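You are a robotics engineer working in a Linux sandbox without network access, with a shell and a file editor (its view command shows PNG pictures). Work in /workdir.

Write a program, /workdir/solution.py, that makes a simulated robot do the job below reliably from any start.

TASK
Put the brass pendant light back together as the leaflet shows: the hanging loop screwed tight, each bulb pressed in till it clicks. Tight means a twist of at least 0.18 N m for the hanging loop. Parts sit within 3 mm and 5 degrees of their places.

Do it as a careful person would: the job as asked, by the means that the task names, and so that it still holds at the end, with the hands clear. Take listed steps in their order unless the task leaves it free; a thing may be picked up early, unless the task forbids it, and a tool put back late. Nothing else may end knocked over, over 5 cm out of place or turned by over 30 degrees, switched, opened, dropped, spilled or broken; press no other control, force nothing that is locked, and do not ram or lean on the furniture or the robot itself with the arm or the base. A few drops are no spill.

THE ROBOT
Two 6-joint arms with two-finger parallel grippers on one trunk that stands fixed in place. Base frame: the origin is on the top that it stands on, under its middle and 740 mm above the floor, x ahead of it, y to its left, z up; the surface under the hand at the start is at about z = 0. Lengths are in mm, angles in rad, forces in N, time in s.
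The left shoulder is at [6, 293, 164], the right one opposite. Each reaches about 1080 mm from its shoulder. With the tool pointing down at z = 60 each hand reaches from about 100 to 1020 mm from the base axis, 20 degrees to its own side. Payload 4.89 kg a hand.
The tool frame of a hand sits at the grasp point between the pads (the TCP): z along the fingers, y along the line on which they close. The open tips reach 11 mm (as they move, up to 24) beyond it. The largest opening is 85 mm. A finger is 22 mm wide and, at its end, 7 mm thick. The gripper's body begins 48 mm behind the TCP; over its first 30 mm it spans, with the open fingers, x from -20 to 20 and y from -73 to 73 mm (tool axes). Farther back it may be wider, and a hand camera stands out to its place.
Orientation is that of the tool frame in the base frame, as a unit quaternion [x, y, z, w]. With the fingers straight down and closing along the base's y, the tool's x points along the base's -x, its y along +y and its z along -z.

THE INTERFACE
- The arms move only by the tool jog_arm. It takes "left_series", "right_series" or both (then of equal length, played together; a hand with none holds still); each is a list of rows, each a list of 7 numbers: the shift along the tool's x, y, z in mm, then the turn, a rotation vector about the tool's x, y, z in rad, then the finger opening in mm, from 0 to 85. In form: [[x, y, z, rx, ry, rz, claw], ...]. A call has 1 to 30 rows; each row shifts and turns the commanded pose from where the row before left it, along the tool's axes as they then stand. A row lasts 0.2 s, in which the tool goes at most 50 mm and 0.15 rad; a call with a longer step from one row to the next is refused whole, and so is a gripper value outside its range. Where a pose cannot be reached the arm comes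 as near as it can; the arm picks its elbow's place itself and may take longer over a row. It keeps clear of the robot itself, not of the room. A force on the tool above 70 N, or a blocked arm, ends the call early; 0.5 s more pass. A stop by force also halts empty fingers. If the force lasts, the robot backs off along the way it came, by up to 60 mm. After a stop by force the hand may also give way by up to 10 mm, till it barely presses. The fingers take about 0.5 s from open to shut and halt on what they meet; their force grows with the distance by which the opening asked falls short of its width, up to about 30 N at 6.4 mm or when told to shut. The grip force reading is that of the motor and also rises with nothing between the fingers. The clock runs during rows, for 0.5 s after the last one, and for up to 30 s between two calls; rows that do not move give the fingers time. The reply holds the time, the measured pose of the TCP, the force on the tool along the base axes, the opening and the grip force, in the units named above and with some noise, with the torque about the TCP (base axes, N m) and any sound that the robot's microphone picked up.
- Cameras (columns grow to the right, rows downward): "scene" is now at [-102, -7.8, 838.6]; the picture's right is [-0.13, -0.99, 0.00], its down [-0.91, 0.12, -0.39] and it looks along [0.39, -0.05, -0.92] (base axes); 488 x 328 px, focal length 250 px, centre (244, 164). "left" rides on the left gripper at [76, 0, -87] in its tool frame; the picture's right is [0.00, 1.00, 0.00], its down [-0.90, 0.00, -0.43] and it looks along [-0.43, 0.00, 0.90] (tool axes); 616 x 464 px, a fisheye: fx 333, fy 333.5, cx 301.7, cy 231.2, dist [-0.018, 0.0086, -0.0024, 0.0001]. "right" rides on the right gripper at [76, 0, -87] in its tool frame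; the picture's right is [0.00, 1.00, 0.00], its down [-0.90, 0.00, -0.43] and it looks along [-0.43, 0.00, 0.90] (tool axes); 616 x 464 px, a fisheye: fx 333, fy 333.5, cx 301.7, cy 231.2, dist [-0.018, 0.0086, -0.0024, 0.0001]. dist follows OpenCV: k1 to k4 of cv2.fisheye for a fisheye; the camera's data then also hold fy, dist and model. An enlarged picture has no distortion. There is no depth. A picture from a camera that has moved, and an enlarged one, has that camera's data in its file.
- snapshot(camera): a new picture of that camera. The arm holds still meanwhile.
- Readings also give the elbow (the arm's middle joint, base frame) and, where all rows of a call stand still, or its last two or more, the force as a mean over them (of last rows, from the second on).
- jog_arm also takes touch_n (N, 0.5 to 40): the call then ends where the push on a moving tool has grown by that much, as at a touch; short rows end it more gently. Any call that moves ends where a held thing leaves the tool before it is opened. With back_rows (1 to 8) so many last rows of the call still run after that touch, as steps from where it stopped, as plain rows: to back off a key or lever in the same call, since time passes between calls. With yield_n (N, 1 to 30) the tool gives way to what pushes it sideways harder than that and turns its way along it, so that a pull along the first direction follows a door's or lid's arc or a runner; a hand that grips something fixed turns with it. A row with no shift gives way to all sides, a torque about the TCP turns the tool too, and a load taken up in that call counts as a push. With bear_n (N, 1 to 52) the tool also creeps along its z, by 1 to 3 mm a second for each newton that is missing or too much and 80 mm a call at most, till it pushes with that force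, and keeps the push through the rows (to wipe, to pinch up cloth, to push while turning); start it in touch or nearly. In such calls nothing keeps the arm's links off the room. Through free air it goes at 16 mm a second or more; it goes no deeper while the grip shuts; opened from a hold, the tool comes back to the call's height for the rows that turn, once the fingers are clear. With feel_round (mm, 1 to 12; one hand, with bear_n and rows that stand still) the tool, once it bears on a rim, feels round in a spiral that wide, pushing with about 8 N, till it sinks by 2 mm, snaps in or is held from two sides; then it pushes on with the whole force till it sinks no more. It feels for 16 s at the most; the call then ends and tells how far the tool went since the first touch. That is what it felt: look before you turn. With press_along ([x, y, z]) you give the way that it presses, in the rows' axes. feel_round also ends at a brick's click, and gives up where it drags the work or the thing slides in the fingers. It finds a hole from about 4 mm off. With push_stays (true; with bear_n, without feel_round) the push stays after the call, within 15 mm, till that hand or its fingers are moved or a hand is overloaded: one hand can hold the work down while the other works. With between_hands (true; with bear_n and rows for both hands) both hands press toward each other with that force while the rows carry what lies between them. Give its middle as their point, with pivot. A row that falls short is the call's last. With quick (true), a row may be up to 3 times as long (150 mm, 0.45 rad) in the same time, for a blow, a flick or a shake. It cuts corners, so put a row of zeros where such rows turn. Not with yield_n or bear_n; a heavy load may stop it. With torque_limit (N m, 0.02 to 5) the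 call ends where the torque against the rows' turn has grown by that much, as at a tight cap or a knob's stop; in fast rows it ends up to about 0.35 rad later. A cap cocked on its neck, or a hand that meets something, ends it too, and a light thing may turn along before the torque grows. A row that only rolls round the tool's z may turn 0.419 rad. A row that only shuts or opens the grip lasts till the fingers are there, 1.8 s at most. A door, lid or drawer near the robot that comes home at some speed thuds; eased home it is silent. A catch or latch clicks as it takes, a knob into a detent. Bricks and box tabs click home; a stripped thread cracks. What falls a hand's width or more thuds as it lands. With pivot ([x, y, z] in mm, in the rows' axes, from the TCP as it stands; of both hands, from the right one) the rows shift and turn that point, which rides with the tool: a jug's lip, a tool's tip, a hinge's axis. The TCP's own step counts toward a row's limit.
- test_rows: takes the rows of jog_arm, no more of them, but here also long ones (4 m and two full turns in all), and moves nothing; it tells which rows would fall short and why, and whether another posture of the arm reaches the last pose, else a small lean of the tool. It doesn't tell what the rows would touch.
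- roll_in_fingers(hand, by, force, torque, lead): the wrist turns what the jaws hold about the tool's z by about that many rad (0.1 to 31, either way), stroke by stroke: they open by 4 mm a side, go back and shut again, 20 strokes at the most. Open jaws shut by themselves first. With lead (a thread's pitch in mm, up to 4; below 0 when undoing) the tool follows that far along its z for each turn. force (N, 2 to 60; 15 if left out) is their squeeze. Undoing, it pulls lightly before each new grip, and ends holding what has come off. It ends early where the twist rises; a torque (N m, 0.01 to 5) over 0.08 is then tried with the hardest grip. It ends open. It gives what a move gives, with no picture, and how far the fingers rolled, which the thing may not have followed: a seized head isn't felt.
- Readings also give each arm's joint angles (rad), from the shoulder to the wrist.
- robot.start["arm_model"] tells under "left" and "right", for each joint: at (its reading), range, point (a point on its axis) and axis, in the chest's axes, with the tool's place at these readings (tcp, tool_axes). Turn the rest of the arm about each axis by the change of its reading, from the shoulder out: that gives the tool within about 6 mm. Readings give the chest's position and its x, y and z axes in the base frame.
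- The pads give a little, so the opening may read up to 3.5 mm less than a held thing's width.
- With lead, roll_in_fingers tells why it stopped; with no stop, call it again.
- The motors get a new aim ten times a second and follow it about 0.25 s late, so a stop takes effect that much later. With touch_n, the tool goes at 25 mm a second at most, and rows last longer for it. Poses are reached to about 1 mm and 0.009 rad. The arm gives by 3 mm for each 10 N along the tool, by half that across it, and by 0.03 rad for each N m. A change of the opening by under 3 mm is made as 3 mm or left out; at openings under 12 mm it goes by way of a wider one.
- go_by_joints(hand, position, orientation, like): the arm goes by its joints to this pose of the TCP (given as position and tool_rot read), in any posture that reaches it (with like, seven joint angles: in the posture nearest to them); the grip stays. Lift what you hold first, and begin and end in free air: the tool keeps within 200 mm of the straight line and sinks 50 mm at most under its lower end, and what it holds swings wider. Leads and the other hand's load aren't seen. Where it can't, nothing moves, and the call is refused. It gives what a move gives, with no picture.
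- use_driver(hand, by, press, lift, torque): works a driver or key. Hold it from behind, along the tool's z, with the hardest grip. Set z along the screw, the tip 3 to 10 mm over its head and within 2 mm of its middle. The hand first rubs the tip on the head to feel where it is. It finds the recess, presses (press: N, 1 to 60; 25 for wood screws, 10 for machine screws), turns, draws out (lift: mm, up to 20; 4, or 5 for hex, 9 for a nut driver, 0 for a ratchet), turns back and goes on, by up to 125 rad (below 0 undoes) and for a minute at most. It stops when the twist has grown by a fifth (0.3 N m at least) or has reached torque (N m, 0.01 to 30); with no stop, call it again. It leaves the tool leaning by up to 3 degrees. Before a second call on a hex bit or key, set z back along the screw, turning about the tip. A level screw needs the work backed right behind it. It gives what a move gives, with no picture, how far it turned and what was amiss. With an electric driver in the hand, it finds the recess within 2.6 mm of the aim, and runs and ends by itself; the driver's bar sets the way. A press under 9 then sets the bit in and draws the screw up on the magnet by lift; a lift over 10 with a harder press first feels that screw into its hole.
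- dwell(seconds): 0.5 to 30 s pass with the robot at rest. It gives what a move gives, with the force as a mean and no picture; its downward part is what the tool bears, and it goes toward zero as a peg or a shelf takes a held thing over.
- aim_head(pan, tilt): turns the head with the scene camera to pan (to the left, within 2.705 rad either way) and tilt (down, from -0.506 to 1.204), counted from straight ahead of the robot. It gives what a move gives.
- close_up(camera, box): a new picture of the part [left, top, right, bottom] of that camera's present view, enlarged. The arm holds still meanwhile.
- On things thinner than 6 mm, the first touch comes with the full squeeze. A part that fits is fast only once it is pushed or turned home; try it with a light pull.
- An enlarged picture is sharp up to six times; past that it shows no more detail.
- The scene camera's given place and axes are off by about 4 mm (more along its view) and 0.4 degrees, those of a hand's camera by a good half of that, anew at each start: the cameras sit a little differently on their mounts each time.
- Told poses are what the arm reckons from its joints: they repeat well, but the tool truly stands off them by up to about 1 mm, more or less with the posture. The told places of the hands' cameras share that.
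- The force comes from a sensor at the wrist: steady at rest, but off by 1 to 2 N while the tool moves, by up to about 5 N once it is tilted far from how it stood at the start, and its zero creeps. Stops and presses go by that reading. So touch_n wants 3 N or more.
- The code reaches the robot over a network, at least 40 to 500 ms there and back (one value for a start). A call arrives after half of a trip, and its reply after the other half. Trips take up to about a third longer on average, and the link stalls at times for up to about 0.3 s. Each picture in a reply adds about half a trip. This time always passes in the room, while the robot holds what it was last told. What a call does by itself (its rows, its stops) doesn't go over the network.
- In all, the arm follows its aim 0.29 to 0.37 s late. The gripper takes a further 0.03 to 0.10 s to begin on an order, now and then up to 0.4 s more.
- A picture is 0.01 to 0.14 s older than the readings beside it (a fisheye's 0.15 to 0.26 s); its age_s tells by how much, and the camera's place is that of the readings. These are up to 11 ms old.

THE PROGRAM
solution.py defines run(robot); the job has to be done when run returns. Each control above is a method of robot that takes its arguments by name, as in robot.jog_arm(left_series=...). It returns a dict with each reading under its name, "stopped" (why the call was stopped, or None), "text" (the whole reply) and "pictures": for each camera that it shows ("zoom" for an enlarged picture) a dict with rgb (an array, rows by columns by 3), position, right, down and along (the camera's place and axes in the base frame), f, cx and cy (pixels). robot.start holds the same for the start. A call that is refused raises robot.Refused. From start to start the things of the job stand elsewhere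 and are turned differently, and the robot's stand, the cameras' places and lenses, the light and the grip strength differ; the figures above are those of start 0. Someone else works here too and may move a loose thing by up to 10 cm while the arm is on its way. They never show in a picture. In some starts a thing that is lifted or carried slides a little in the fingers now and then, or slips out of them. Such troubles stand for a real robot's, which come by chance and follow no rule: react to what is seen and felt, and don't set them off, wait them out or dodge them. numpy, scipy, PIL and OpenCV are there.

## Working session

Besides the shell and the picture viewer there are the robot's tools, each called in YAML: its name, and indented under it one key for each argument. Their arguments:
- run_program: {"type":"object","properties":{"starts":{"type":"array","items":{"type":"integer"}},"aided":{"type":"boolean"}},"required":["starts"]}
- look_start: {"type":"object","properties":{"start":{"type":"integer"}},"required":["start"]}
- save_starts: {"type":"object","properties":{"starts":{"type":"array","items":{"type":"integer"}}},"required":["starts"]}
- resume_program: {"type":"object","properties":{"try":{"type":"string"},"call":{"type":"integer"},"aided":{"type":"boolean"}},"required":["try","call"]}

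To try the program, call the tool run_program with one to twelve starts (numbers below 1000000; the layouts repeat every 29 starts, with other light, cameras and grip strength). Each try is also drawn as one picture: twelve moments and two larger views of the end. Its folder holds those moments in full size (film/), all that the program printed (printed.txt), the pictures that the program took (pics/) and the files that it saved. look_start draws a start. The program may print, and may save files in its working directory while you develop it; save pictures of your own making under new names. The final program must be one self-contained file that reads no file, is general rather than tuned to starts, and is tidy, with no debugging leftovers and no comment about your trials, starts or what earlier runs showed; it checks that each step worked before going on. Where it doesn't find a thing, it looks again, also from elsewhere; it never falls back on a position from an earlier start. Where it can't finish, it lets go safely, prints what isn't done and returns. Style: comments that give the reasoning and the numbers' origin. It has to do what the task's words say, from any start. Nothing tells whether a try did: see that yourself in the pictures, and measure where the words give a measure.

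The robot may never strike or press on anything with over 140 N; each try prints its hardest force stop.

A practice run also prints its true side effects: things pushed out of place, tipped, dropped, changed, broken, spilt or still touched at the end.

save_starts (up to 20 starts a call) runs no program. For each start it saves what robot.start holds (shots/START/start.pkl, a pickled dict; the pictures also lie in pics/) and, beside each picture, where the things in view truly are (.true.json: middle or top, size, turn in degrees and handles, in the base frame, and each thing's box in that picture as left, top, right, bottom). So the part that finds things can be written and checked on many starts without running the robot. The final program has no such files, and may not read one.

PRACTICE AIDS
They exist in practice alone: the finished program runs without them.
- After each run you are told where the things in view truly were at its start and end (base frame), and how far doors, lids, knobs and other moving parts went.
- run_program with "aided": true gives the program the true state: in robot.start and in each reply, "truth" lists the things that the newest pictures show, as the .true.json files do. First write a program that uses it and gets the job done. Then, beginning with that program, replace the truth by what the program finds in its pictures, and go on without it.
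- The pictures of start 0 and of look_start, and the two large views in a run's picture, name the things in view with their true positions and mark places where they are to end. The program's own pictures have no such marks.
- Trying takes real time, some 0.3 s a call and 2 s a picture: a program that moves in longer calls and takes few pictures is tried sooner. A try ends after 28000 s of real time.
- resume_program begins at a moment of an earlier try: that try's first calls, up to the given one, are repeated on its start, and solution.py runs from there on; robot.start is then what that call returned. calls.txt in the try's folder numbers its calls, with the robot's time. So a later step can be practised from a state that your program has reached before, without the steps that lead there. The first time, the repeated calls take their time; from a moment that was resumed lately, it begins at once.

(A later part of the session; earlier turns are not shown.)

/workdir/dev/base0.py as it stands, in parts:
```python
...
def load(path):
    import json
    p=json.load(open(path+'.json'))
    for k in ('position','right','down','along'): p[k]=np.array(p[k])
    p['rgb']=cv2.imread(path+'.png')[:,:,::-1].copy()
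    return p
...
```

```bash
mkdir -p /workdir/src; cd /workdir/src; cat > a_head.py <<'EOF'
"""Put the brass pendant light back together, in the order of its leaflet:
column, collar and hanging loop on the centre rod, then dishes, sleeves, bulbs and shades on the arms.

Lengths are in mm, angles in rad, forces in N; places are in the robot's base frame.
"""
import itertools
import re

import cv2
import numpy as np
from scipy.ndimage import gaussian_filter1d, map_coordinates
from scipy.optimize import least_squares
from scipy.spatial.transform import Rotation


class Trouble(Exception):
    """A step did not come out as it should; the caller looks again and tries anew."""


def vec(*values):
    return np.array(values, float)


UP = vec(0, 0, 1)


def norm(v):
    return np.linalg.norm(v, axis=-1)


def unit(v):
    return v / np.maximum(norm(v), 1e-9)[..., None]


def turn(rotation_vector):
    return Rotation.from_rotvec(rotation_vector).as_matrix()


def turn_between(first, second):
    """The rotation vector, in the axes of `first`, that leads to `second`."""
    return Rotation.from_matrix(first.T @ second).as_rotvec()


def heading(angle):
    return vec(np.cos(angle), np.sin(angle), 0)


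def tool_axes(yaw, lean=0.0):
    """Fingers down, the camera on the side opposite to `yaw`; `lean` swings the fingers toward `yaw`."""
    return turn(yaw * UP) @ turn(vec(0, -lean, 0)) @ np.diag([-1.0, 1.0, -1.0])


def axes_about(axis):
    """Axes with z along `axis` and x as nearly downward as it can be (so y is level)."""
    down = -UP + axis * axis[2]
    x = unit(down) if norm(down) > 1e-6 else vec(1, 0, 0)
    return np.stack([x, np.cross(axis, x), axis], 1)


EOF
cat > b_things.py <<'EOF'
# ----------------------------------------------------------------------------------------------
# The lamp and its parts. All sizes were measured in enlarged pictures of the things themselves.
# ----------------------------------------------------------------------------------------------

PLATE_HALF, PLATE_TOP = 50.0, 14.0      # the wooden plate that holds the lamp on the table
HUB_TOP = 60.0
ROD_RADIUS, ROD_TOP = 5.0, 159.5
ARM_REACH = 105.0                       # from the rod to each of the three sockets
SOCKET_RADIUS, SOCKET_TOP = 8.4, 115.0
FLANGE_RADIUS, FLANGE_TOP = 17.5, 63.0  # the disc under a socket that carries the dish
ARM_LINE = ((28, 47), (45, 52), (72, 25), (98, 24), (105, 45))  # a lamp arm: (from the rod, height)
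RACK_OFFSET, RACK_HALF, RACK_TOP = vec(-70, -252, 0), vec(19, 78), 14.0
LEAFLET_HALF, LEAFLET_DEPTH, LEAFLET_TOP = 210.0, 193.0, 265.0


class Kind:
    """A kind of part. All are round about their axis, but for the ring of the hanging loop.

    profile: the outline as (height along the axis, radius), from the lower end up
    grip:    the height at which the pads take it, and `width` how thick it is there
    inset:   how far the fingertips reach past that point
    seat:    the height of its lower end on the finished lamp
    """

    def __init__(self, name, count, profile, grip, width, inset, seat):
        self.name, self.count = name, count
        self.profile = np.array(profile, float)
        self.height, self.radius = self.profile[-1, 0], self.profile[:, 1].max()
        self.grip, self.width, self.inset, self.seat = grip, width, inset, seat

    def radius_at(self, height):
        return np.interp(height, *self.profile.T)


COLUMN = Kind("blue glass column", 1, [(0, 16), (5, 16), (8, 14.5), (20, 21), (30, 21), (47, 13), (70, 13)],
              grip=61, width=26, inset=10, seat=60)
COLLAR = Kind("brass collar", 1, [(0, 13), (5, 17.5), (15, 17.5), (20, 13)],
              grip=10, width=35, inset=8, seat=130)
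LOOP = Kind("hanging loop", 1, [(0, 13), (15, 13), (18, 10), (24, 12.5), (33, 15.5), (44, 11), (48, 3)],
            grip=9, width=26, inset=7, seat=150)
DISH = Kind("amber glass dish", 3, [(0, 29), (14, 30)],
            grip=8, width=59, inset=6.5, seat=63)
SLEEVE = Kind("candle sleeve", 3, [(0, 12.2), (44.5, 12.2)],
              grip=34, width=24.4, inset=12, seat=66)
BULB = Kind("candle bulb", 3, [(0, 3.5), (9.5, 3.5), (9.6, 6.5), (13.5, 6.5), (20.5, 9.5), (33.5, 9.5), (45, 4.8), (47, 0)],
            grip=27, width=19, inset=8, seat=105.5)
SHADE = Kind("frosted glass shade", 3, [(0, 24.5), (8, 24.5), (40, 28.5), (57, 29), (90, 24.5), (100, 26)],
             grip=63, width=58, inset=12, seat=66)
LEAFLET_ORDER = (COLUMN, COLLAR, LOOP, DISH, SLEEVE, BULB, SHADE)


class Part:
    """One part: `origin` is the middle of its lower end, `axis` points from there to its upper end."""

    def __init__(self, kind, origin, axis=UP):
        self.kind, self.origin, self.axis = kind, np.array(origin, float), np.array(axis, float)

    @property
    def middle(self):
        return self.origin + self.axis * self.kind.height / 2

    @property
    def standing(self):
        return abs(self.axis[2]) > 0.9

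    def balls(self):
        """Balls (x, y, z, radius) that fill the part's outline: rings of them where it is wide."""
        frame, balls = axes_about(self.axis), []
        size = min(9.0, self.kind.height / 2)
        for height in np.linspace(size, self.kind.height - size, int(self.kind.height / 12) + 1):
            centre = self.origin + height * self.axis
            radius = self.kind.radius_at(np.linspace(height - 5, height + 5, 3)).max()
            if radius < 14:
                balls.append([*centre, radius])
            else:
                balls += [[*(centre + frame @ heading(a) * (radius - size)), size + 1]
                          for a in np.arange(0, 2 * np.pi, np.pi / 5)]
        return np.array(balls)


class Lamp:
    """The fixed body of the lamp, and the parts that are on it so far."""

    def __init__(self, centre, yaw):
        self.centre, self.yaw = vec(centre[0], centre[1], 0), yaw
        self.fitted = {}  # (kind, peg) -> Part

    def arm_direction(self, peg):
        return heading(self.yaw + peg * 2 * np.pi / 3)

    def peg(self, peg):
        """The foot point of the rod (peg None) or of socket 0, 1 or 2."""
        return self.centre if peg is None else self.centre + ARM_REACH * self.arm_direction(peg)


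EOF
cat > c_kin.py <<'EOF'
# ----------------------------------------------------------------------------------------------
# The arms. Link lengths and joint ranges are those of robot.start["arm_model"]; its third joint
# is fixed and left out. Link thicknesses and the gripper's shape were measured in pictures.
# ----------------------------------------------------------------------------------------------

SIDE = {"left": 1, "right": -1}
OTHER = {"left": "right", "right": "left"}
SHOULDER = {hand: vec(60, 420 * side, 164) for hand, side in SIDE.items()}
UPPER_ARM, FOREARM, WRIST_OFFSET, WRIST_LINK, HAND_LENGTH = 425.0, 392.0, 134.0, 100.0, 242.0
# The ranges less a little. The elbow and the middle wrist joint also stay off their stretched
# positions, where a small step of the tool needs a large one of the joints.
JOINT_LOW = vec(-2.92, -1.60, 0.30, -1.10, 0.30, -3.00)
JOINT_HIGH = vec(2.92, 1.90, 2.82, 4.70, 2.84, 3.00)


def arm_chain(hand, joints):
    """For rows of joint angles: the TCP, the tool's axes and the links as (end, end, radius)."""
    side, q = SIDE[hand], np.atleast_2d(joints).T[..., None]
    ahead = np.cos(q[0]) * vec(1, 0, 0) - side * np.sin(q[0]) * vec(0, 1, 0)
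    across = -side * np.cross(UP, ahead)

    def ray(angle):
        return np.sin(angle) * ahead + np.cos(angle) * UP

    shoulder = SHOULDER[hand] + 0 * ahead
    elbow = shoulder + UPPER_ARM * ray(q[1])
    first = elbow + FOREARM * ray(q[1] + q[2]) + 7 * across
    second = first + (WRIST_OFFSET - 7) * across
    pitch = q[1] + q[2] - q[3] + np.pi / 2
    link = ray(pitch)
    third = second + WRIST_LINK * link
    z = ray(pitch + np.pi / 2) * np.sin(q[4]) + across * np.cos(q[4])
    x = -link * np.cos(q[5]) + side * np.cross(z, link) * np.sin(q[5])
    links = [(shoulder - 130 * UP, shoulder + 10 * UP, 64), (shoulder + 38 * across, shoulder + 152 * across, 61),
             (shoulder + 138 * across, elbow + 138 * across, 52), (elbow + 10 * across, elbow + 150 * across, 60),
             (elbow + 7 * across, first, 42), (first - 20 * across, second, 41),
             (second - 15 * link, third, 41), (third - 15 * z, third + 110 * z, 40)]
    return third + HAND_LENGTH * z, np.stack([x, np.cross(z, x), z], -1), links


def tool_pose(hand, joints):
    position, axes, _ = arm_chain(hand, joints)
    return position[0], axes[0]


def solve_joints(hand, positions, axes):
    """Joint angles for rows of tool poses, elbow up as at the start; NaN where there are none."""
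    side, positions = SIDE[hand], np.atleast_2d(positions)
    axes = np.broadcast_to(axes, (len(positions), 3, 3))
    x, z = axes[..., 0], axes[..., 2]
    wrist = positions - HAND_LENGTH * z - SHOULDER[hand]
    with np.errstate(invalid="ignore"):
        bearing = np.arctan2(wrist[:, 1], wrist[:, 0]) + side * np.arcsin(WRIST_OFFSET / norm(wrist[:, :2]))
        ahead = np.stack([np.cos(bearing), np.sin(bearing), 0 * bearing], 1)
        across = -side * np.cross(UP, ahead)
        bend = np.arccos(np.clip((z * across).sum(1), -1, 1))
        pitch = np.arctan2(-z[:, 2], (z * ahead).sum(1))
        link = np.sin(pitch)[:, None] * ahead + np.cos(pitch)[:, None] * UP
        wrist = wrist - WRIST_LINK * link
        out, up = (wrist * ahead).sum(1), wrist[:, 2]
        elbow = np.arccos((out ** 2 + up ** 2 - UPPER_ARM ** 2 - FOREARM ** 2) / (2 * UPPER_ARM * FOREARM))
        lift = np.arctan2(out, up) - np.arctan2(FOREARM * np.sin(elbow), UPPER_ARM + FOREARM * np.cos(elbow))
        roll = np.arctan2(side * (np.cross(link, x) * z).sum(1), -(link * x).sum(1))
        joints = np.stack([-side * bearing, lift, elbow, lift + elbow - pitch + np.pi / 2, bend, roll], 1)
        middle = (JOINT_LOW + JOINT_HIGH) / 2
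        joints = (joints - middle + np.pi) % (2 * np.pi) - np.pi + middle
        joints[~((joints >= JOINT_LOW) & (joints <= JOINT_HIGH)).all(1)] = np.nan
    return joints


def fingertip(opening):
    """How far the tips reach past the TCP: they swing on 57 mm links, 11 mm when open, 24 when shut."""
    return np.sqrt(57.15 ** 2 - (opening / 2 - 5.1) ** 2) - 32.8


def hand_balls(opening):
    """The gripper with its camera as balls (x, y, z, radius) in the tool's axes."""
    half, tip = opening / 2, fingertip(opening)
    finger = [(x, half + 3.4, tip - z, 3.5) for x in (-7.7, -2.6, 2.6, 7.7) for z in np.linspace(3.5, 38, 7)]
    finger += [(x, half + 9.6, tip - z, 3.8) for x in (-4, 4) for z in np.linspace(10, 40, 6)]
    joint, knuckle = vec(half + 7, tip - 44), vec(half + 25, tip - 50)
    for start, end, reach in ((joint, knuckle, 7), (joint, vec(12, -77), 12),
                              (knuckle, vec(55 + 0.13 * opening, -62 - 0.27 * opening), 10)):
        finger += [(x, *point, 8) for x in (-reach, 0, reach) for point in np.linspace(start, end, 4)]
    body = [(0, y, -63, 15) for y in (-14, 0, 14)] + [(0, y, -85, 20) for y in (-44, -22, 0, 22, 44)]
    body += [(*(27 * heading(a))[:2], -113, 13) for a in np.arange(8) * np.pi / 4]
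    body += [(-42, 0, -95, 19), (-42, 0, -110, 19), (52, 0, -116, 9), (82, 0, -99, 24)]
    return np.vstack([finger, np.array(finger) * vec(1, -1, 1, 1), body])


# ----------------------------------------------------------------------------------------------
# What the arms must keep clear of
# ----------------------------------------------------------------------------------------------

ROBOT_MARGIN = 22.0  # kept from the other arm; the robot itself refuses poses at about 15 mm
SELF_MARGIN = 30.0   # kept from the own base and upper arm; the robot refuses poses at 10 to 35 mm
LINK_MARGIN = 10.0   # the links are known less well than the hand, so they keep this much more
MAST = [(vec(0, 0, 100), vec(-180, 0, 850), 24), (vec(-150, 0, 850), vec(-110, 0, 850), 70)] \
    + [(vec(-115, y, 95), vec(60, y, 95), 14) for y in (-19, 0, 19)]
MAST_FOOT = (0, 0, 53, 0, 90)
ROOM_REACH = 780.0   # shelves and other benches begin some 850 mm to either side of the lamp


def to_capsules(points, capsules):
    """Distance from each point to the nearest of the capsules (end, end, radius)."""
    nearest = np.full(points.shape[:-1], np.inf)
    for start, end, radius in capsules:
        if np.ndim(start) > 1:  # a link that moves along with the rows of points
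            start, end = start[:, None], end[:, None]
        along, offset = end - start, points - start
        share = np.clip((offset * along).sum(-1) / np.maximum((along * along).sum(-1), 1e-9), 0, 1)
        nearest = np.minimum(nearest, norm(offset - share[..., None] * along) - radius)
    return nearest


def to_cylinders(points, cylinders):
    """Distance from each point to the nearest of the upright cylinders (x, y, radius, foot, top)."""
    x, y, radius, foot, top = np.array(cylinders, np.float32).T
    points = points.astype(np.float32)
    side = np.hypot(points[:, :1] - x, points[:, 1:2] - y) - radius
    end = np.maximum(foot - points[:, 2:], points[:, 2:] - top)
    return (np.hypot(np.maximum(side, 0), np.maximum(end, 0)) + np.minimum(np.maximum(side, end), 0)).min(1)


def to_box(points, centre, yaw, half, top):
    """Distance from each point to a box that stands on the table."""
    local = (points - centre) @ turn(yaw * UP)
    over = np.concatenate([abs(local[:, :2]) - half, local[:, 2:] - top], 1)
    return norm(np.maximum(over, 0)) + np.minimum(over.max(1), 0)


class Obstacles:
    """The room as one arm meets it, with the other arm at rest."""

    def __init__(self, hand, other_joints, lamp, leaflet, parts):
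        self.hand, self.lamp, self.leaflet = hand, lamp, leaflet
        self.cylinders, self.capsules = [MAST_FOOT], []
        self.cylinders += [(*SHOULDER[h][:2], 77, 0, 35) for h in SIDE]
        position, axes, links = arm_chain(OTHER[hand], other_joints)
        self.other_arm = [(start[0], end[0], radius) for start, end, radius in links]
        self.other_arm += [(position[0] + axes[0] @ vec(*start), position[0] + axes[0] @ vec(*end), radius)
                           for start, end, radius in (((0, -50, -5), (0, 50, -5), 30), ((0, -55, -60), (0, 55, -60), 35),
                                                      ((-40, 0, -100), (82, 0, -100), 26))]
        if lamp:
            self.cylinders += [(*lamp.centre[:2], 29, 0, HUB_TOP), (*lamp.centre[:2], ROD_RADIUS, 0, ROD_TOP)]
            for peg in range(3):
                x, y, _ = lamp.peg(peg)
                self.cylinders += [(x, y, SOCKET_RADIUS, 45, SOCKET_TOP), (x, y, FLANGE_RADIUS, FLANGE_TOP - 4, FLANGE_TOP)]
                line = [lamp.centre + reach * lamp.arm_direction(peg) + height * UP for reach, height in ARM_LINE]
                self.capsules += [(start, end, 5) for start, end in zip(line, line[1:])]
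        for part in parts:
            self.add(part)

    def add(self, part):
        kind = part.kind
        heights = np.linspace(0, kind.height, int(kind.height / 24) + 2)
        for low, high in zip(heights, heights[1:]):
            radius = kind.radius_at(np.linspace(low, high, 6)).max()
            ends = part.origin + np.outer([low, high], part.axis)
            if part.standing:
                self.cylinders.append((*ends[0, :2], radius, *sorted(ends[:, 2])))
            else:
                trim = min(0.6 * radius, (high - low) / 2) * part.axis
                self.capsules.append((ends[0] + trim * (low == 0), ends[1] - trim * (high == kind.height), radius + 1))

    def to_things(self, points):
        """Distance from points to the things on the table and to the camera mast."""
        nearest = to_capsules(points, MAST)
        low = points[:, 2] < LEAFLET_TOP + 90
        near = points[low]
        found = np.minimum(to_cylinders(near, self.cylinders), to_capsules(near, self.capsules))
        if self.lamp:
            found = np.minimum(found, to_box(near, self.lamp.centre, self.lamp.yaw, PLATE_HALF, PLATE_TOP))
            found = np.minimum(found, to_box(near, self.lamp.centre + RACK_OFFSET, self.lamp.yaw, RACK_HALF + 4, RACK_TOP))
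        if self.leaflet:
            # A wedge: the sheet leans back from its lower edge to its top.
            edge, yaw = self.leaflet
            back, along, up = ((near - edge) @ turn(yaw * UP)).T
            sheet = (up * LEAFLET_DEPTH - back * LEAFLET_TOP) / np.hypot(LEAFLET_DEPTH, LEAFLET_TOP)
            found = np.minimum(found, np.max([sheet, -back, back - LEAFLET_DEPTH - 30, abs(along) - LEAFLET_HALF,
                                              up - LEAFLET_TOP], 0) - 3)
        nearest[low] = np.minimum(nearest[low], found)
        return nearest

    def clearance(self, joints, opening, load=None):
        """For rows of joint angles: the smallest gap to anything, less the margins; -99 without a pose.

        load: balls in the tool's axes for a part in the fingers. The table counts only when it
        would be touched, because the fingertips have to come within a millimetre or two of it.
        """
        joints = np.atleast_2d(joints)
        result = np.full(len(joints), -99.0)
        valid = ~np.isnan(joints).any(1)
        if not valid.any():
            return result
        position, axes, links = arm_chain(self.hand, joints[valid])
        balls = hand_balls(opening) if load is None else np.vstack([hand_balls(opening), load])
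        points, radii = [position[:, None] + np.einsum("nij,mj->nmi", axes, balls[:, :3])], [balls[:, 3]]
        for start, end, radius in links[:0:-1]:
            shares = np.linspace(0, 1, int(norm(end[0] - start[0]) / 36) + 2)[:, None]
            points.append(start[:, None] + shares * (end - start)[:, None])
            radii.append(np.full(len(shares), float(radius)))
        in_hand, in_wrist = len(balls), sum(len(r) for r in radii[:4])
        points, radii = np.concatenate(points, 1), np.concatenate(radii)
        padded = radii + LINK_MARGIN * (np.arange(len(radii)) >= in_hand)
        gap = (self.to_things(points.reshape(-1, 3)).reshape(points.shape[:2]) - padded).min(1)
        # Every fourth ball of the hand is enough against the robot, with its wide margins.
        few = np.r_[0:in_hand - 4:4, in_hand - 4:len(radii)] if load is not None else np.r_[0:in_hand - 20:4, in_hand - 20:len(radii)]
        few = np.union1d(few, np.flatnonzero(radii > 9))
        wrist, hand = few[few < in_wrist], few[few < in_hand]
        robot = np.min([(to_capsules(points[:, few], self.other_arm) - radii[few]).min(1) - ROBOT_MARGIN,
                        (to_capsules(points[:, wrist], links[:3]) - radii[wrist]).min(1) - SELF_MARGIN,
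                        (to_capsules(points[:, hand], links[3:5]) - radii[hand]).min(1) - ROBOT_MARGIN], 0)
        if self.lamp:
            robot = np.minimum(robot, ROOM_REACH - (abs(points[..., 1] - self.lamp.centre[1]) + radii).max(1))
        # Where the margins to the robot are kept, they shall not pass for a narrow gap.
        gap = np.minimum(gap, np.where(robot < 0, robot, robot + 12))
        floor = (points[..., 2] - padded - 5 * (radii > 12)).min(1)
        result[valid] = np.where(floor < 0.3, np.minimum(gap, floor - 1), gap)
        return result


# ----------------------------------------------------------------------------------------------
# Paths
# ----------------------------------------------------------------------------------------------

ROW_SHIFT, ROW_TURN = 48.0, 0.145  # just under the limits of a row


def rows_needed(hand, start, end):
    """How many rows a straight move in joint angles takes."""
    position, axes, _ = arm_chain(hand, np.linspace(start, end, 9))
    shifts = norm(np.diff(position, axis=0))
    turns = np.arccos(np.clip((np.einsum("nij,nij->n", axes[1:], axes[:-1]) - 1) / 2, -1, 1))
    return max(1, int(np.ceil(8.3 * max(shifts.max() / ROW_SHIFT, turns.max() / ROW_TURN))))


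def shifted(hand, joints, shifts):
    """Joint angles for the same tool axes at each of the shifts from the pose of `joints`."""
    position, axes = tool_pose(hand, joints)
    found = solve_joints(hand, position + np.atleast_2d(shifts), axes)
    with np.errstate(invalid="ignore"):
        found[abs(found - joints).max(1) > 1.5] = np.nan  # a joint would have to go the other way round
    return found


def find_path(obstacles, start, goal, opening, load=None):
    """Corner points, in joint angles, of a free path; None if none is found.

    The hand goes straight if it can, else it rises at both ends, no more than it must;
    failing that it goes by way of one more point, drawn at random.
    """
    hand = obstacles.hand
    at_ends = obstacles.clearance([start, goal], opening, load)
    ends = np.array([tool_pose(hand, start)[0], tool_pose(hand, goal)[0]])

    def free(first, second):
        joints = np.linspace(first, second, 3 * rows_needed(hand, first, second) + 1)
        for some in (joints[2::5], joints):
            if len(some):
                # 15 mm all the way, but no more than an end has itself while the hand is near that end.
                away = norm(arm_chain(hand, some)[0][:, None] - ends)
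                if (obstacles.clearance(some, opening, load) < np.minimum(15, (at_ends - 1.5 + away / 6).min(1))).any():
                    return False
        return True

    def raised(joints, level):
        """The steps straight up to this level, as far as they are free."""
        rise = level - tool_pose(hand, joints)[0][2]
        steps = [joints]
        if rise > 5:
            for step in shifted(hand, joints, np.outer(np.linspace(0, rise, int(rise / 47) + 2)[1:], UP)):
                if np.isnan(step).any() or not free(steps[-1], step):
                    break
                steps.append(step)
        return steps

    if free(start, goal):
        return [start, goal]
    options = []
    for level in np.arange(ends[:, 2].min() + 45, max(ends[:, 2].max() + 60, 480), 45):
        options.append((raised(start, level), raised(goal, level)[::-1]))
        if free(options[-1][0][-1], options[-1][1][0]):
            return options[-1][0] + options[-1][1]
    random = np.random.default_rng(0)
    for spread in (0.3, 0.3, 0.6, 0.6, 1.0, 1.0):
        up, down = options[random.integers(len(options) // 2, len(options))]
        between = up[-1] + random.uniform(0, 1, (60, 6)) * (down[0] - up[-1]) + random.normal(0, spread, (60, 6))
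        between = np.clip(between, JOINT_LOW, JOINT_HIGH)
        between = between[obstacles.clearance(between, opening, load) > 15]
        for point in sorted(between, key=lambda q: rows_needed(hand, up[-1], q) + rows_needed(hand, q, down[0])):
            if free(up[-1], point) and free(point, down[0]):
                return up + [point] + down
    return None


EOF
cat > d_arm.py <<'EOF'
class Arm:
    """One arm: turns poses into rows, and keeps track of the commanded pose that rows start from."""

    def __init__(self, robot, hand, readings):
        self.robot, self.hand, self.readings = robot, hand, readings
        self.position, self.axes = self.measured
        self.opening = float(np.clip(self.read("width"), 0, 85))

    def read(self, name):
        return np.array(self.readings[f"{self.hand}_{name}"], float)

    @property
    def measured(self):
        return self.read("position"), Rotation.from_quat(self.read("tool_rot")).as_matrix()

    @property
    def joints(self):
        return np.delete(self.read("joint angles"), 2)

    def line(self, position, axes=None, step=ROW_SHIFT, start=None):
        """Poses, one for each row, straight to this pose from `start` or the commanded pose."""
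        first, first_axes = start or (self.position, self.axes)
        rotation = np.zeros(3) if axes is None else turn_between(first_axes, axes)
        count = int(np.ceil(max(norm(position - first) / step, norm(rotation) / ROW_TURN, 1e-6)))
        return [(first + (position - first) * share, first_axes @ turn(rotation * share))
                for share in np.arange(1, count + 1) / count]

    def along(self, corners, goal):
        """Poses, one for each row, along a path in joint angles and on to the exact pose `goal`."""
        poses = [(self.position, self.axes)]
        for first, second in zip(corners, corners[1:]):
            position, axes, _ = arm_chain(self.hand, np.linspace(first, second, rows_needed(self.hand, first, second) + 1)[1:])
            poses += zip(position, axes)
        poses[-1] = goal
        return [pose for before, after in zip(poses, poses[1:]) for pose in self.line(*after, step=49.5, start=before)]

    def rows(self, poses, openings):
        before = [(self.position, self.axes)] + list(poses[:-1])
        return [[*map(float, axes.T @ (pose[0] - position)), *map(float, turn_between(axes, pose[1])), float(opening)]
                for (position, axes), pose, opening in zip(before, poses, openings)]

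    def can_reach(self, poses):
        """Asks the robot whether it would follow these poses (thinned out to the rows of one call)."""
        poses = [poses[i] for i in np.unique(np.linspace(0, len(poses) - 1, 30).round().astype(int))]
        try:
            reply = self.robot.test_rows(**{f"{self.hand}_series": self.rows(poses, [self.opening] * len(poses))})
        except self.robot.Refused:
            return False
        return "fall short" not in reply["text"]

    def play(self, poses, opening=None, **options):
        """Runs one row for each pose. Returns why the robot stopped early, or None.

        opening: one value for all rows or one for each. Raises Trouble if a pose was out of reach.
        """
        openings = np.broadcast_to(self.opening if opening is None else opening, len(poses))
        for first in range(0, len(poses), 30):
            some = slice(first, first + 30)
            reply = self.robot.jog_arm(**{f"{self.hand}_series": self.rows(poses[some], openings[some])}, **options)
            self.position, self.axes = poses[some][-1]
            self.opening = float(openings[some][-1])
            self.take(reply)
            if reply["stopped"]:
                return reply["stopped"]
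            if "out of reach" in reply["text"]:
                self.position, self.axes = self.measured
                raise Trouble(f"the {self.hand} hand cannot reach a pose")
        return None

    def take(self, reply):
        """Notes a reply's readings; after a stop the robot's commanded pose is the measured one."""
        self.readings.update(reply)
        if reply["stopped"]:
            self.position, self.axes = self.measured

    def glide(self, poses, opening=None):
        """A move through free air, where any stop is trouble."""
        stopped = self.play(poses, opening)
        if stopped:
            raise Trouble(f"the {self.hand} hand was stopped: {stopped}")
        # Rounded readings let the reckoned command drift. The arm itself rests within 0.5 mm and
        # 0.009 rad of the command, so only a part of the difference is taken over.
        position, axes = self.measured
        self.position = self.position + 0.5 * (position - self.position)
        self.axes = self.axes @ turn(0.15 * turn_between(self.axes, axes))

    def stay(self, rows=1):
        return [(self.position, self.axes)] * rows


EOF
cat > /workdir/dev/lib.py <<'EOF'
import glob
for _f in sorted(glob.glob('/workdir/src/[a-x]_*.py')): exec(compile(open(_f).read(),_f,'exec'),globals())
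np.set_printoptions(precision=2, suppress=True, linewidth=170)
import pickle, json, time
EOF
cd /workdir/dev; python3 - <<'EOF'
from lib import *
e=[]
for s in range(29):
  d=pickle.load(open(f'/workdir/shots/{s}/start.pkl','rb'))
  for h in SIDE:
    q=np.delete(d[h+'_joint angles'],2); p,R=tool_pose(h,q); Rm=Rotation.from_quat(d[h+'_tool_rot']).as_matrix()
    e.append([*(p-d[h+'_position']),norm(turn_between(R,Rm))*1000,abs(solve_joints(h,p,R)[0]-q).max()])
print(np.abs(e).max(0))
rng=np.random.default_rng(0)
for h in SIDE:
    Q=rng.uniform(JOINT_LOW,JOINT_HIGH,(2000,6)); p,R,_=arm_chain(h,Q); Q2=solve_joints(h,p,R); print((abs(Q2-Q).max(1)<1e-6).mean())
o=pickle.load(open('/workdir/runs/009_start11/probe1.pkl','rb'))
ob=Obstacles('right',vec(-0.55,-0.26,1.66,1.4,1.57,-0.55),None,None,[])
import collections
c=collections.Counter(); t0=time.time()
for p,R,q,t in o:
    Q=solve_joints('right',p+np.outer(np.arange(232,0,-10),UP),R); cl=ob.clearance(Q,85).min()
    c[('near mast' if np.hypot(*p[:2])<175 else 'base','robot ok' if 'every' in t else 'robot no','me ok' if cl>2 else 'me no')]+=1
print(c,time.time()-t0)
EOF
```

```text
[0.77 0.77 0.95 2.88 0.  ]
0.747
0.7485
Counter({('base', 'robot no', 'me no'): 150, ('base', 'robot ok', 'me ok'): 80, ('near mast', 'robot ok', 'me ok'): 56, ('near mast', 'robot ok', 'me no'): 35, ('near mast', 'robot no', 'me no'): 34, ('base', 'robot no', 'me ok'): 7, ('base', 'robot ok', 'me no'): 2, ('near mast', 'robot no', 'me ok'): 1}) 3.1847732067108154
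```

```bash
cd /workdir; ls; ls dev src runs; cat src/a_head.py src/b_things.py
```

```text
dev
layouts.json
pics
runs
shots
solution.py
src
start0
dev:
base0.py
e1.py
e2.py
e3.py
e4.py
e5.py
lib.py
mk.sh
mont.py
rect.py

runs:
003_start9
004_start0
005_start0
006_start11
007_start11
008_start11
009_start11

src:
a_head.py
b_things.py
c_kin.py
d_arm.py
"""Put the brass pendant light back together, in the order of its leaflet:
column, collar and hanging loop on the centre rod, then dishes, sleeves, bulbs and shades on the arms.

Lengths are in mm, angles in rad, forces in N; places are in the robot's base frame.
"""
import itertools
import re

import cv2
import numpy as np
from scipy.ndimage import gaussian_filter1d, map_coordinates
from scipy.optimize import least_squares
from scipy.spatial.transform import Rotation


class Trouble(Exception):
    """A step did not come out as it should; the caller looks again and tries anew."""


def vec(*values):
    return np.array(values, float)


UP = vec(0, 0, 1)


def norm(v):
    return np.linalg.norm(v, axis=-1)


def unit(v):
    return v / np.maximum(norm(v), 1e-9)[..., None]


def turn(rotation_vector):
    return Rotation.from_rotvec(rotation_vector).as_matrix()


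def turn_between(first, second):
    """The rotation vector, in the axes of `first`, that leads to `second`."""
    return Rotation.from_matrix(first.T @ second).as_rotvec()


def heading(angle):
    return vec(np.cos(angle), np.sin(angle), 0)


def tool_axes(yaw, lean=0.0):
    """Fingers down, the camera on the side opposite to `yaw`; `lean` swings the fingers toward `yaw`."""
    return turn(yaw * UP) @ turn(vec(0, -lean, 0)) @ np.diag([-1.0, 1.0, -1.0])


def axes_about(axis):
    """Axes with z along `axis` and x as nearly downward as it can be (so y is level)."""
    down = -UP + axis * axis[2]
    x = unit(down) if norm(down) > 1e-6 else vec(1, 0, 0)
    return np.stack([x, np.cross(axis, x), axis], 1)


# ----------------------------------------------------------------------------------------------
# The lamp and its parts. All sizes were measured in enlarged pictures of the things themselves.
# ----------------------------------------------------------------------------------------------

PLATE_HALF, PLATE_TOP = 50.0, 14.0      # the wooden plate that holds the lamp on the table
HUB_TOP = 60.0
ROD_RADIUS, ROD_TOP = 5.0, 159.5
ARM_REACH = 105.0                       # from the rod to each of the three sockets
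SOCKET_RADIUS, SOCKET_TOP = 8.4, 115.0
FLANGE_RADIUS, FLANGE_TOP = 17.5, 63.0  # the disc under a socket that carries the dish
ARM_LINE = ((28, 47), (45, 52), (72, 25), (98, 24), (105, 45))  # a lamp arm: (from the rod, height)
RACK_OFFSET, RACK_HALF, RACK_TOP = vec(-70, -252, 0), vec(19, 78), 14.0
LEAFLET_HALF, LEAFLET_DEPTH, LEAFLET_TOP = 210.0, 193.0, 265.0


class Kind:
    """A kind of part. All are round about their axis, but for the ring of the hanging loop.

    profile: the outline as (height along the axis, radius), from the lower end up
    grip:    the height at which the pads take it, and `width` how thick it is there
    inset:   how far the fingertips reach past that point
    seat:    the height of its lower end on the finished lamp
    """

    def __init__(self, name, count, profile, grip, width, inset, seat):
        self.name, self.count = name, count
        self.profile = np.array(profile, float)
        self.height, self.radius = self.profile[-1, 0], self.profile[:, 1].max()
        self.grip, self.width, self.inset, self.seat = grip, width, inset, seat

    def radius_at(self, height):
        return np.interp(height, *self.profile.T)


COLUMN = Kind("blue glass column", 1, [(0, 16), (5, 16), (8, 14.5), (20, 21), (30, 21), (47, 13), (70, 13)],
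              grip=61, width=26, inset=10, seat=60)
COLLAR = Kind("brass collar", 1, [(0, 13), (5, 17.5), (15, 17.5), (20, 13)],
              grip=10, width=35, inset=8, seat=130)
LOOP = Kind("hanging loop", 1, [(0, 13), (15, 13), (18, 10), (24, 12.5), (33, 15.5), (44, 11), (48, 3)],
            grip=9, width=26, inset=7, seat=150)
DISH = Kind("amber glass dish", 3, [(0, 29), (14, 30)],
            grip=8, width=59, inset=6.5, seat=63)
SLEEVE = Kind("candle sleeve", 3, [(0, 12.2), (44.5, 12.2)],
              grip=34, width=24.4, inset=12, seat=66)
BULB = Kind("candle bulb", 3, [(0, 3.5), (9.5, 3.5), (9.6, 6.5), (13.5, 6.5), (20.5, 9.5), (33.5, 9.5), (45, 4.8), (47, 0)],
            grip=27, width=19, inset=8, seat=105.5)
SHADE = Kind("frosted glass shade", 3, [(0, 24.5), (8, 24.5), (40, 28.5), (57, 29), (90, 24.5), (100, 26)],
             grip=63, width=58, inset=12, seat=66)
LEAFLET_ORDER = (COLUMN, COLLAR, LOOP, DISH, SLEEVE, BULB, SHADE)


class Part:
    """One part: `origin` is the middle of its lower end, `axis` points from there to its upper end."""

    def __init__(self, kind, origin, axis=UP):
        self.kind, self.origin, self.axis = kind, np.array(origin, float), np.array(axis, float)

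    @property
    def middle(self):
        return self.origin + self.axis * self.kind.height / 2

    @property
    def standing(self):
        return abs(self.axis[2]) > 0.9

    def balls(self):
        """Balls (x, y, z, radius) that fill the part's outline: rings of them where it is wide."""
        frame, balls = axes_about(self.axis), []
        size = min(9.0, self.kind.height / 2)
        for height in np.linspace(size, self.kind.height - size, int(self.kind.height / 12) + 1):
            centre = self.origin + height * self.axis
            radius = self.kind.radius_at(np.linspace(height - 5, height + 5, 3)).max()
            if radius < 14:
                balls.append([*centre, radius])
            else:
                balls += [[*(centre + frame @ heading(a) * (radius - size)), size + 1]
                          for a in np.arange(0, 2 * np.pi, np.pi / 5)]
        return np.array(balls)


class Lamp:
    """The fixed body of the lamp, and the parts that are on it so far."""

    def __init__(self, centre, yaw):
        self.centre, self.yaw = vec(centre[0], centre[1], 0), yaw
        self.fitted = {}  # (kind, peg) -> Part

    def arm_direction(self, peg):
        return heading(self.yaw + peg * 2 * np.pi / 3)

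    def peg(self, peg):
        """The foot point of the rod (peg None) or of socket 0, 1 or 2."""
        return self.centre if peg is None else self.centre + ARM_REACH * self.arm_direction(peg)
```

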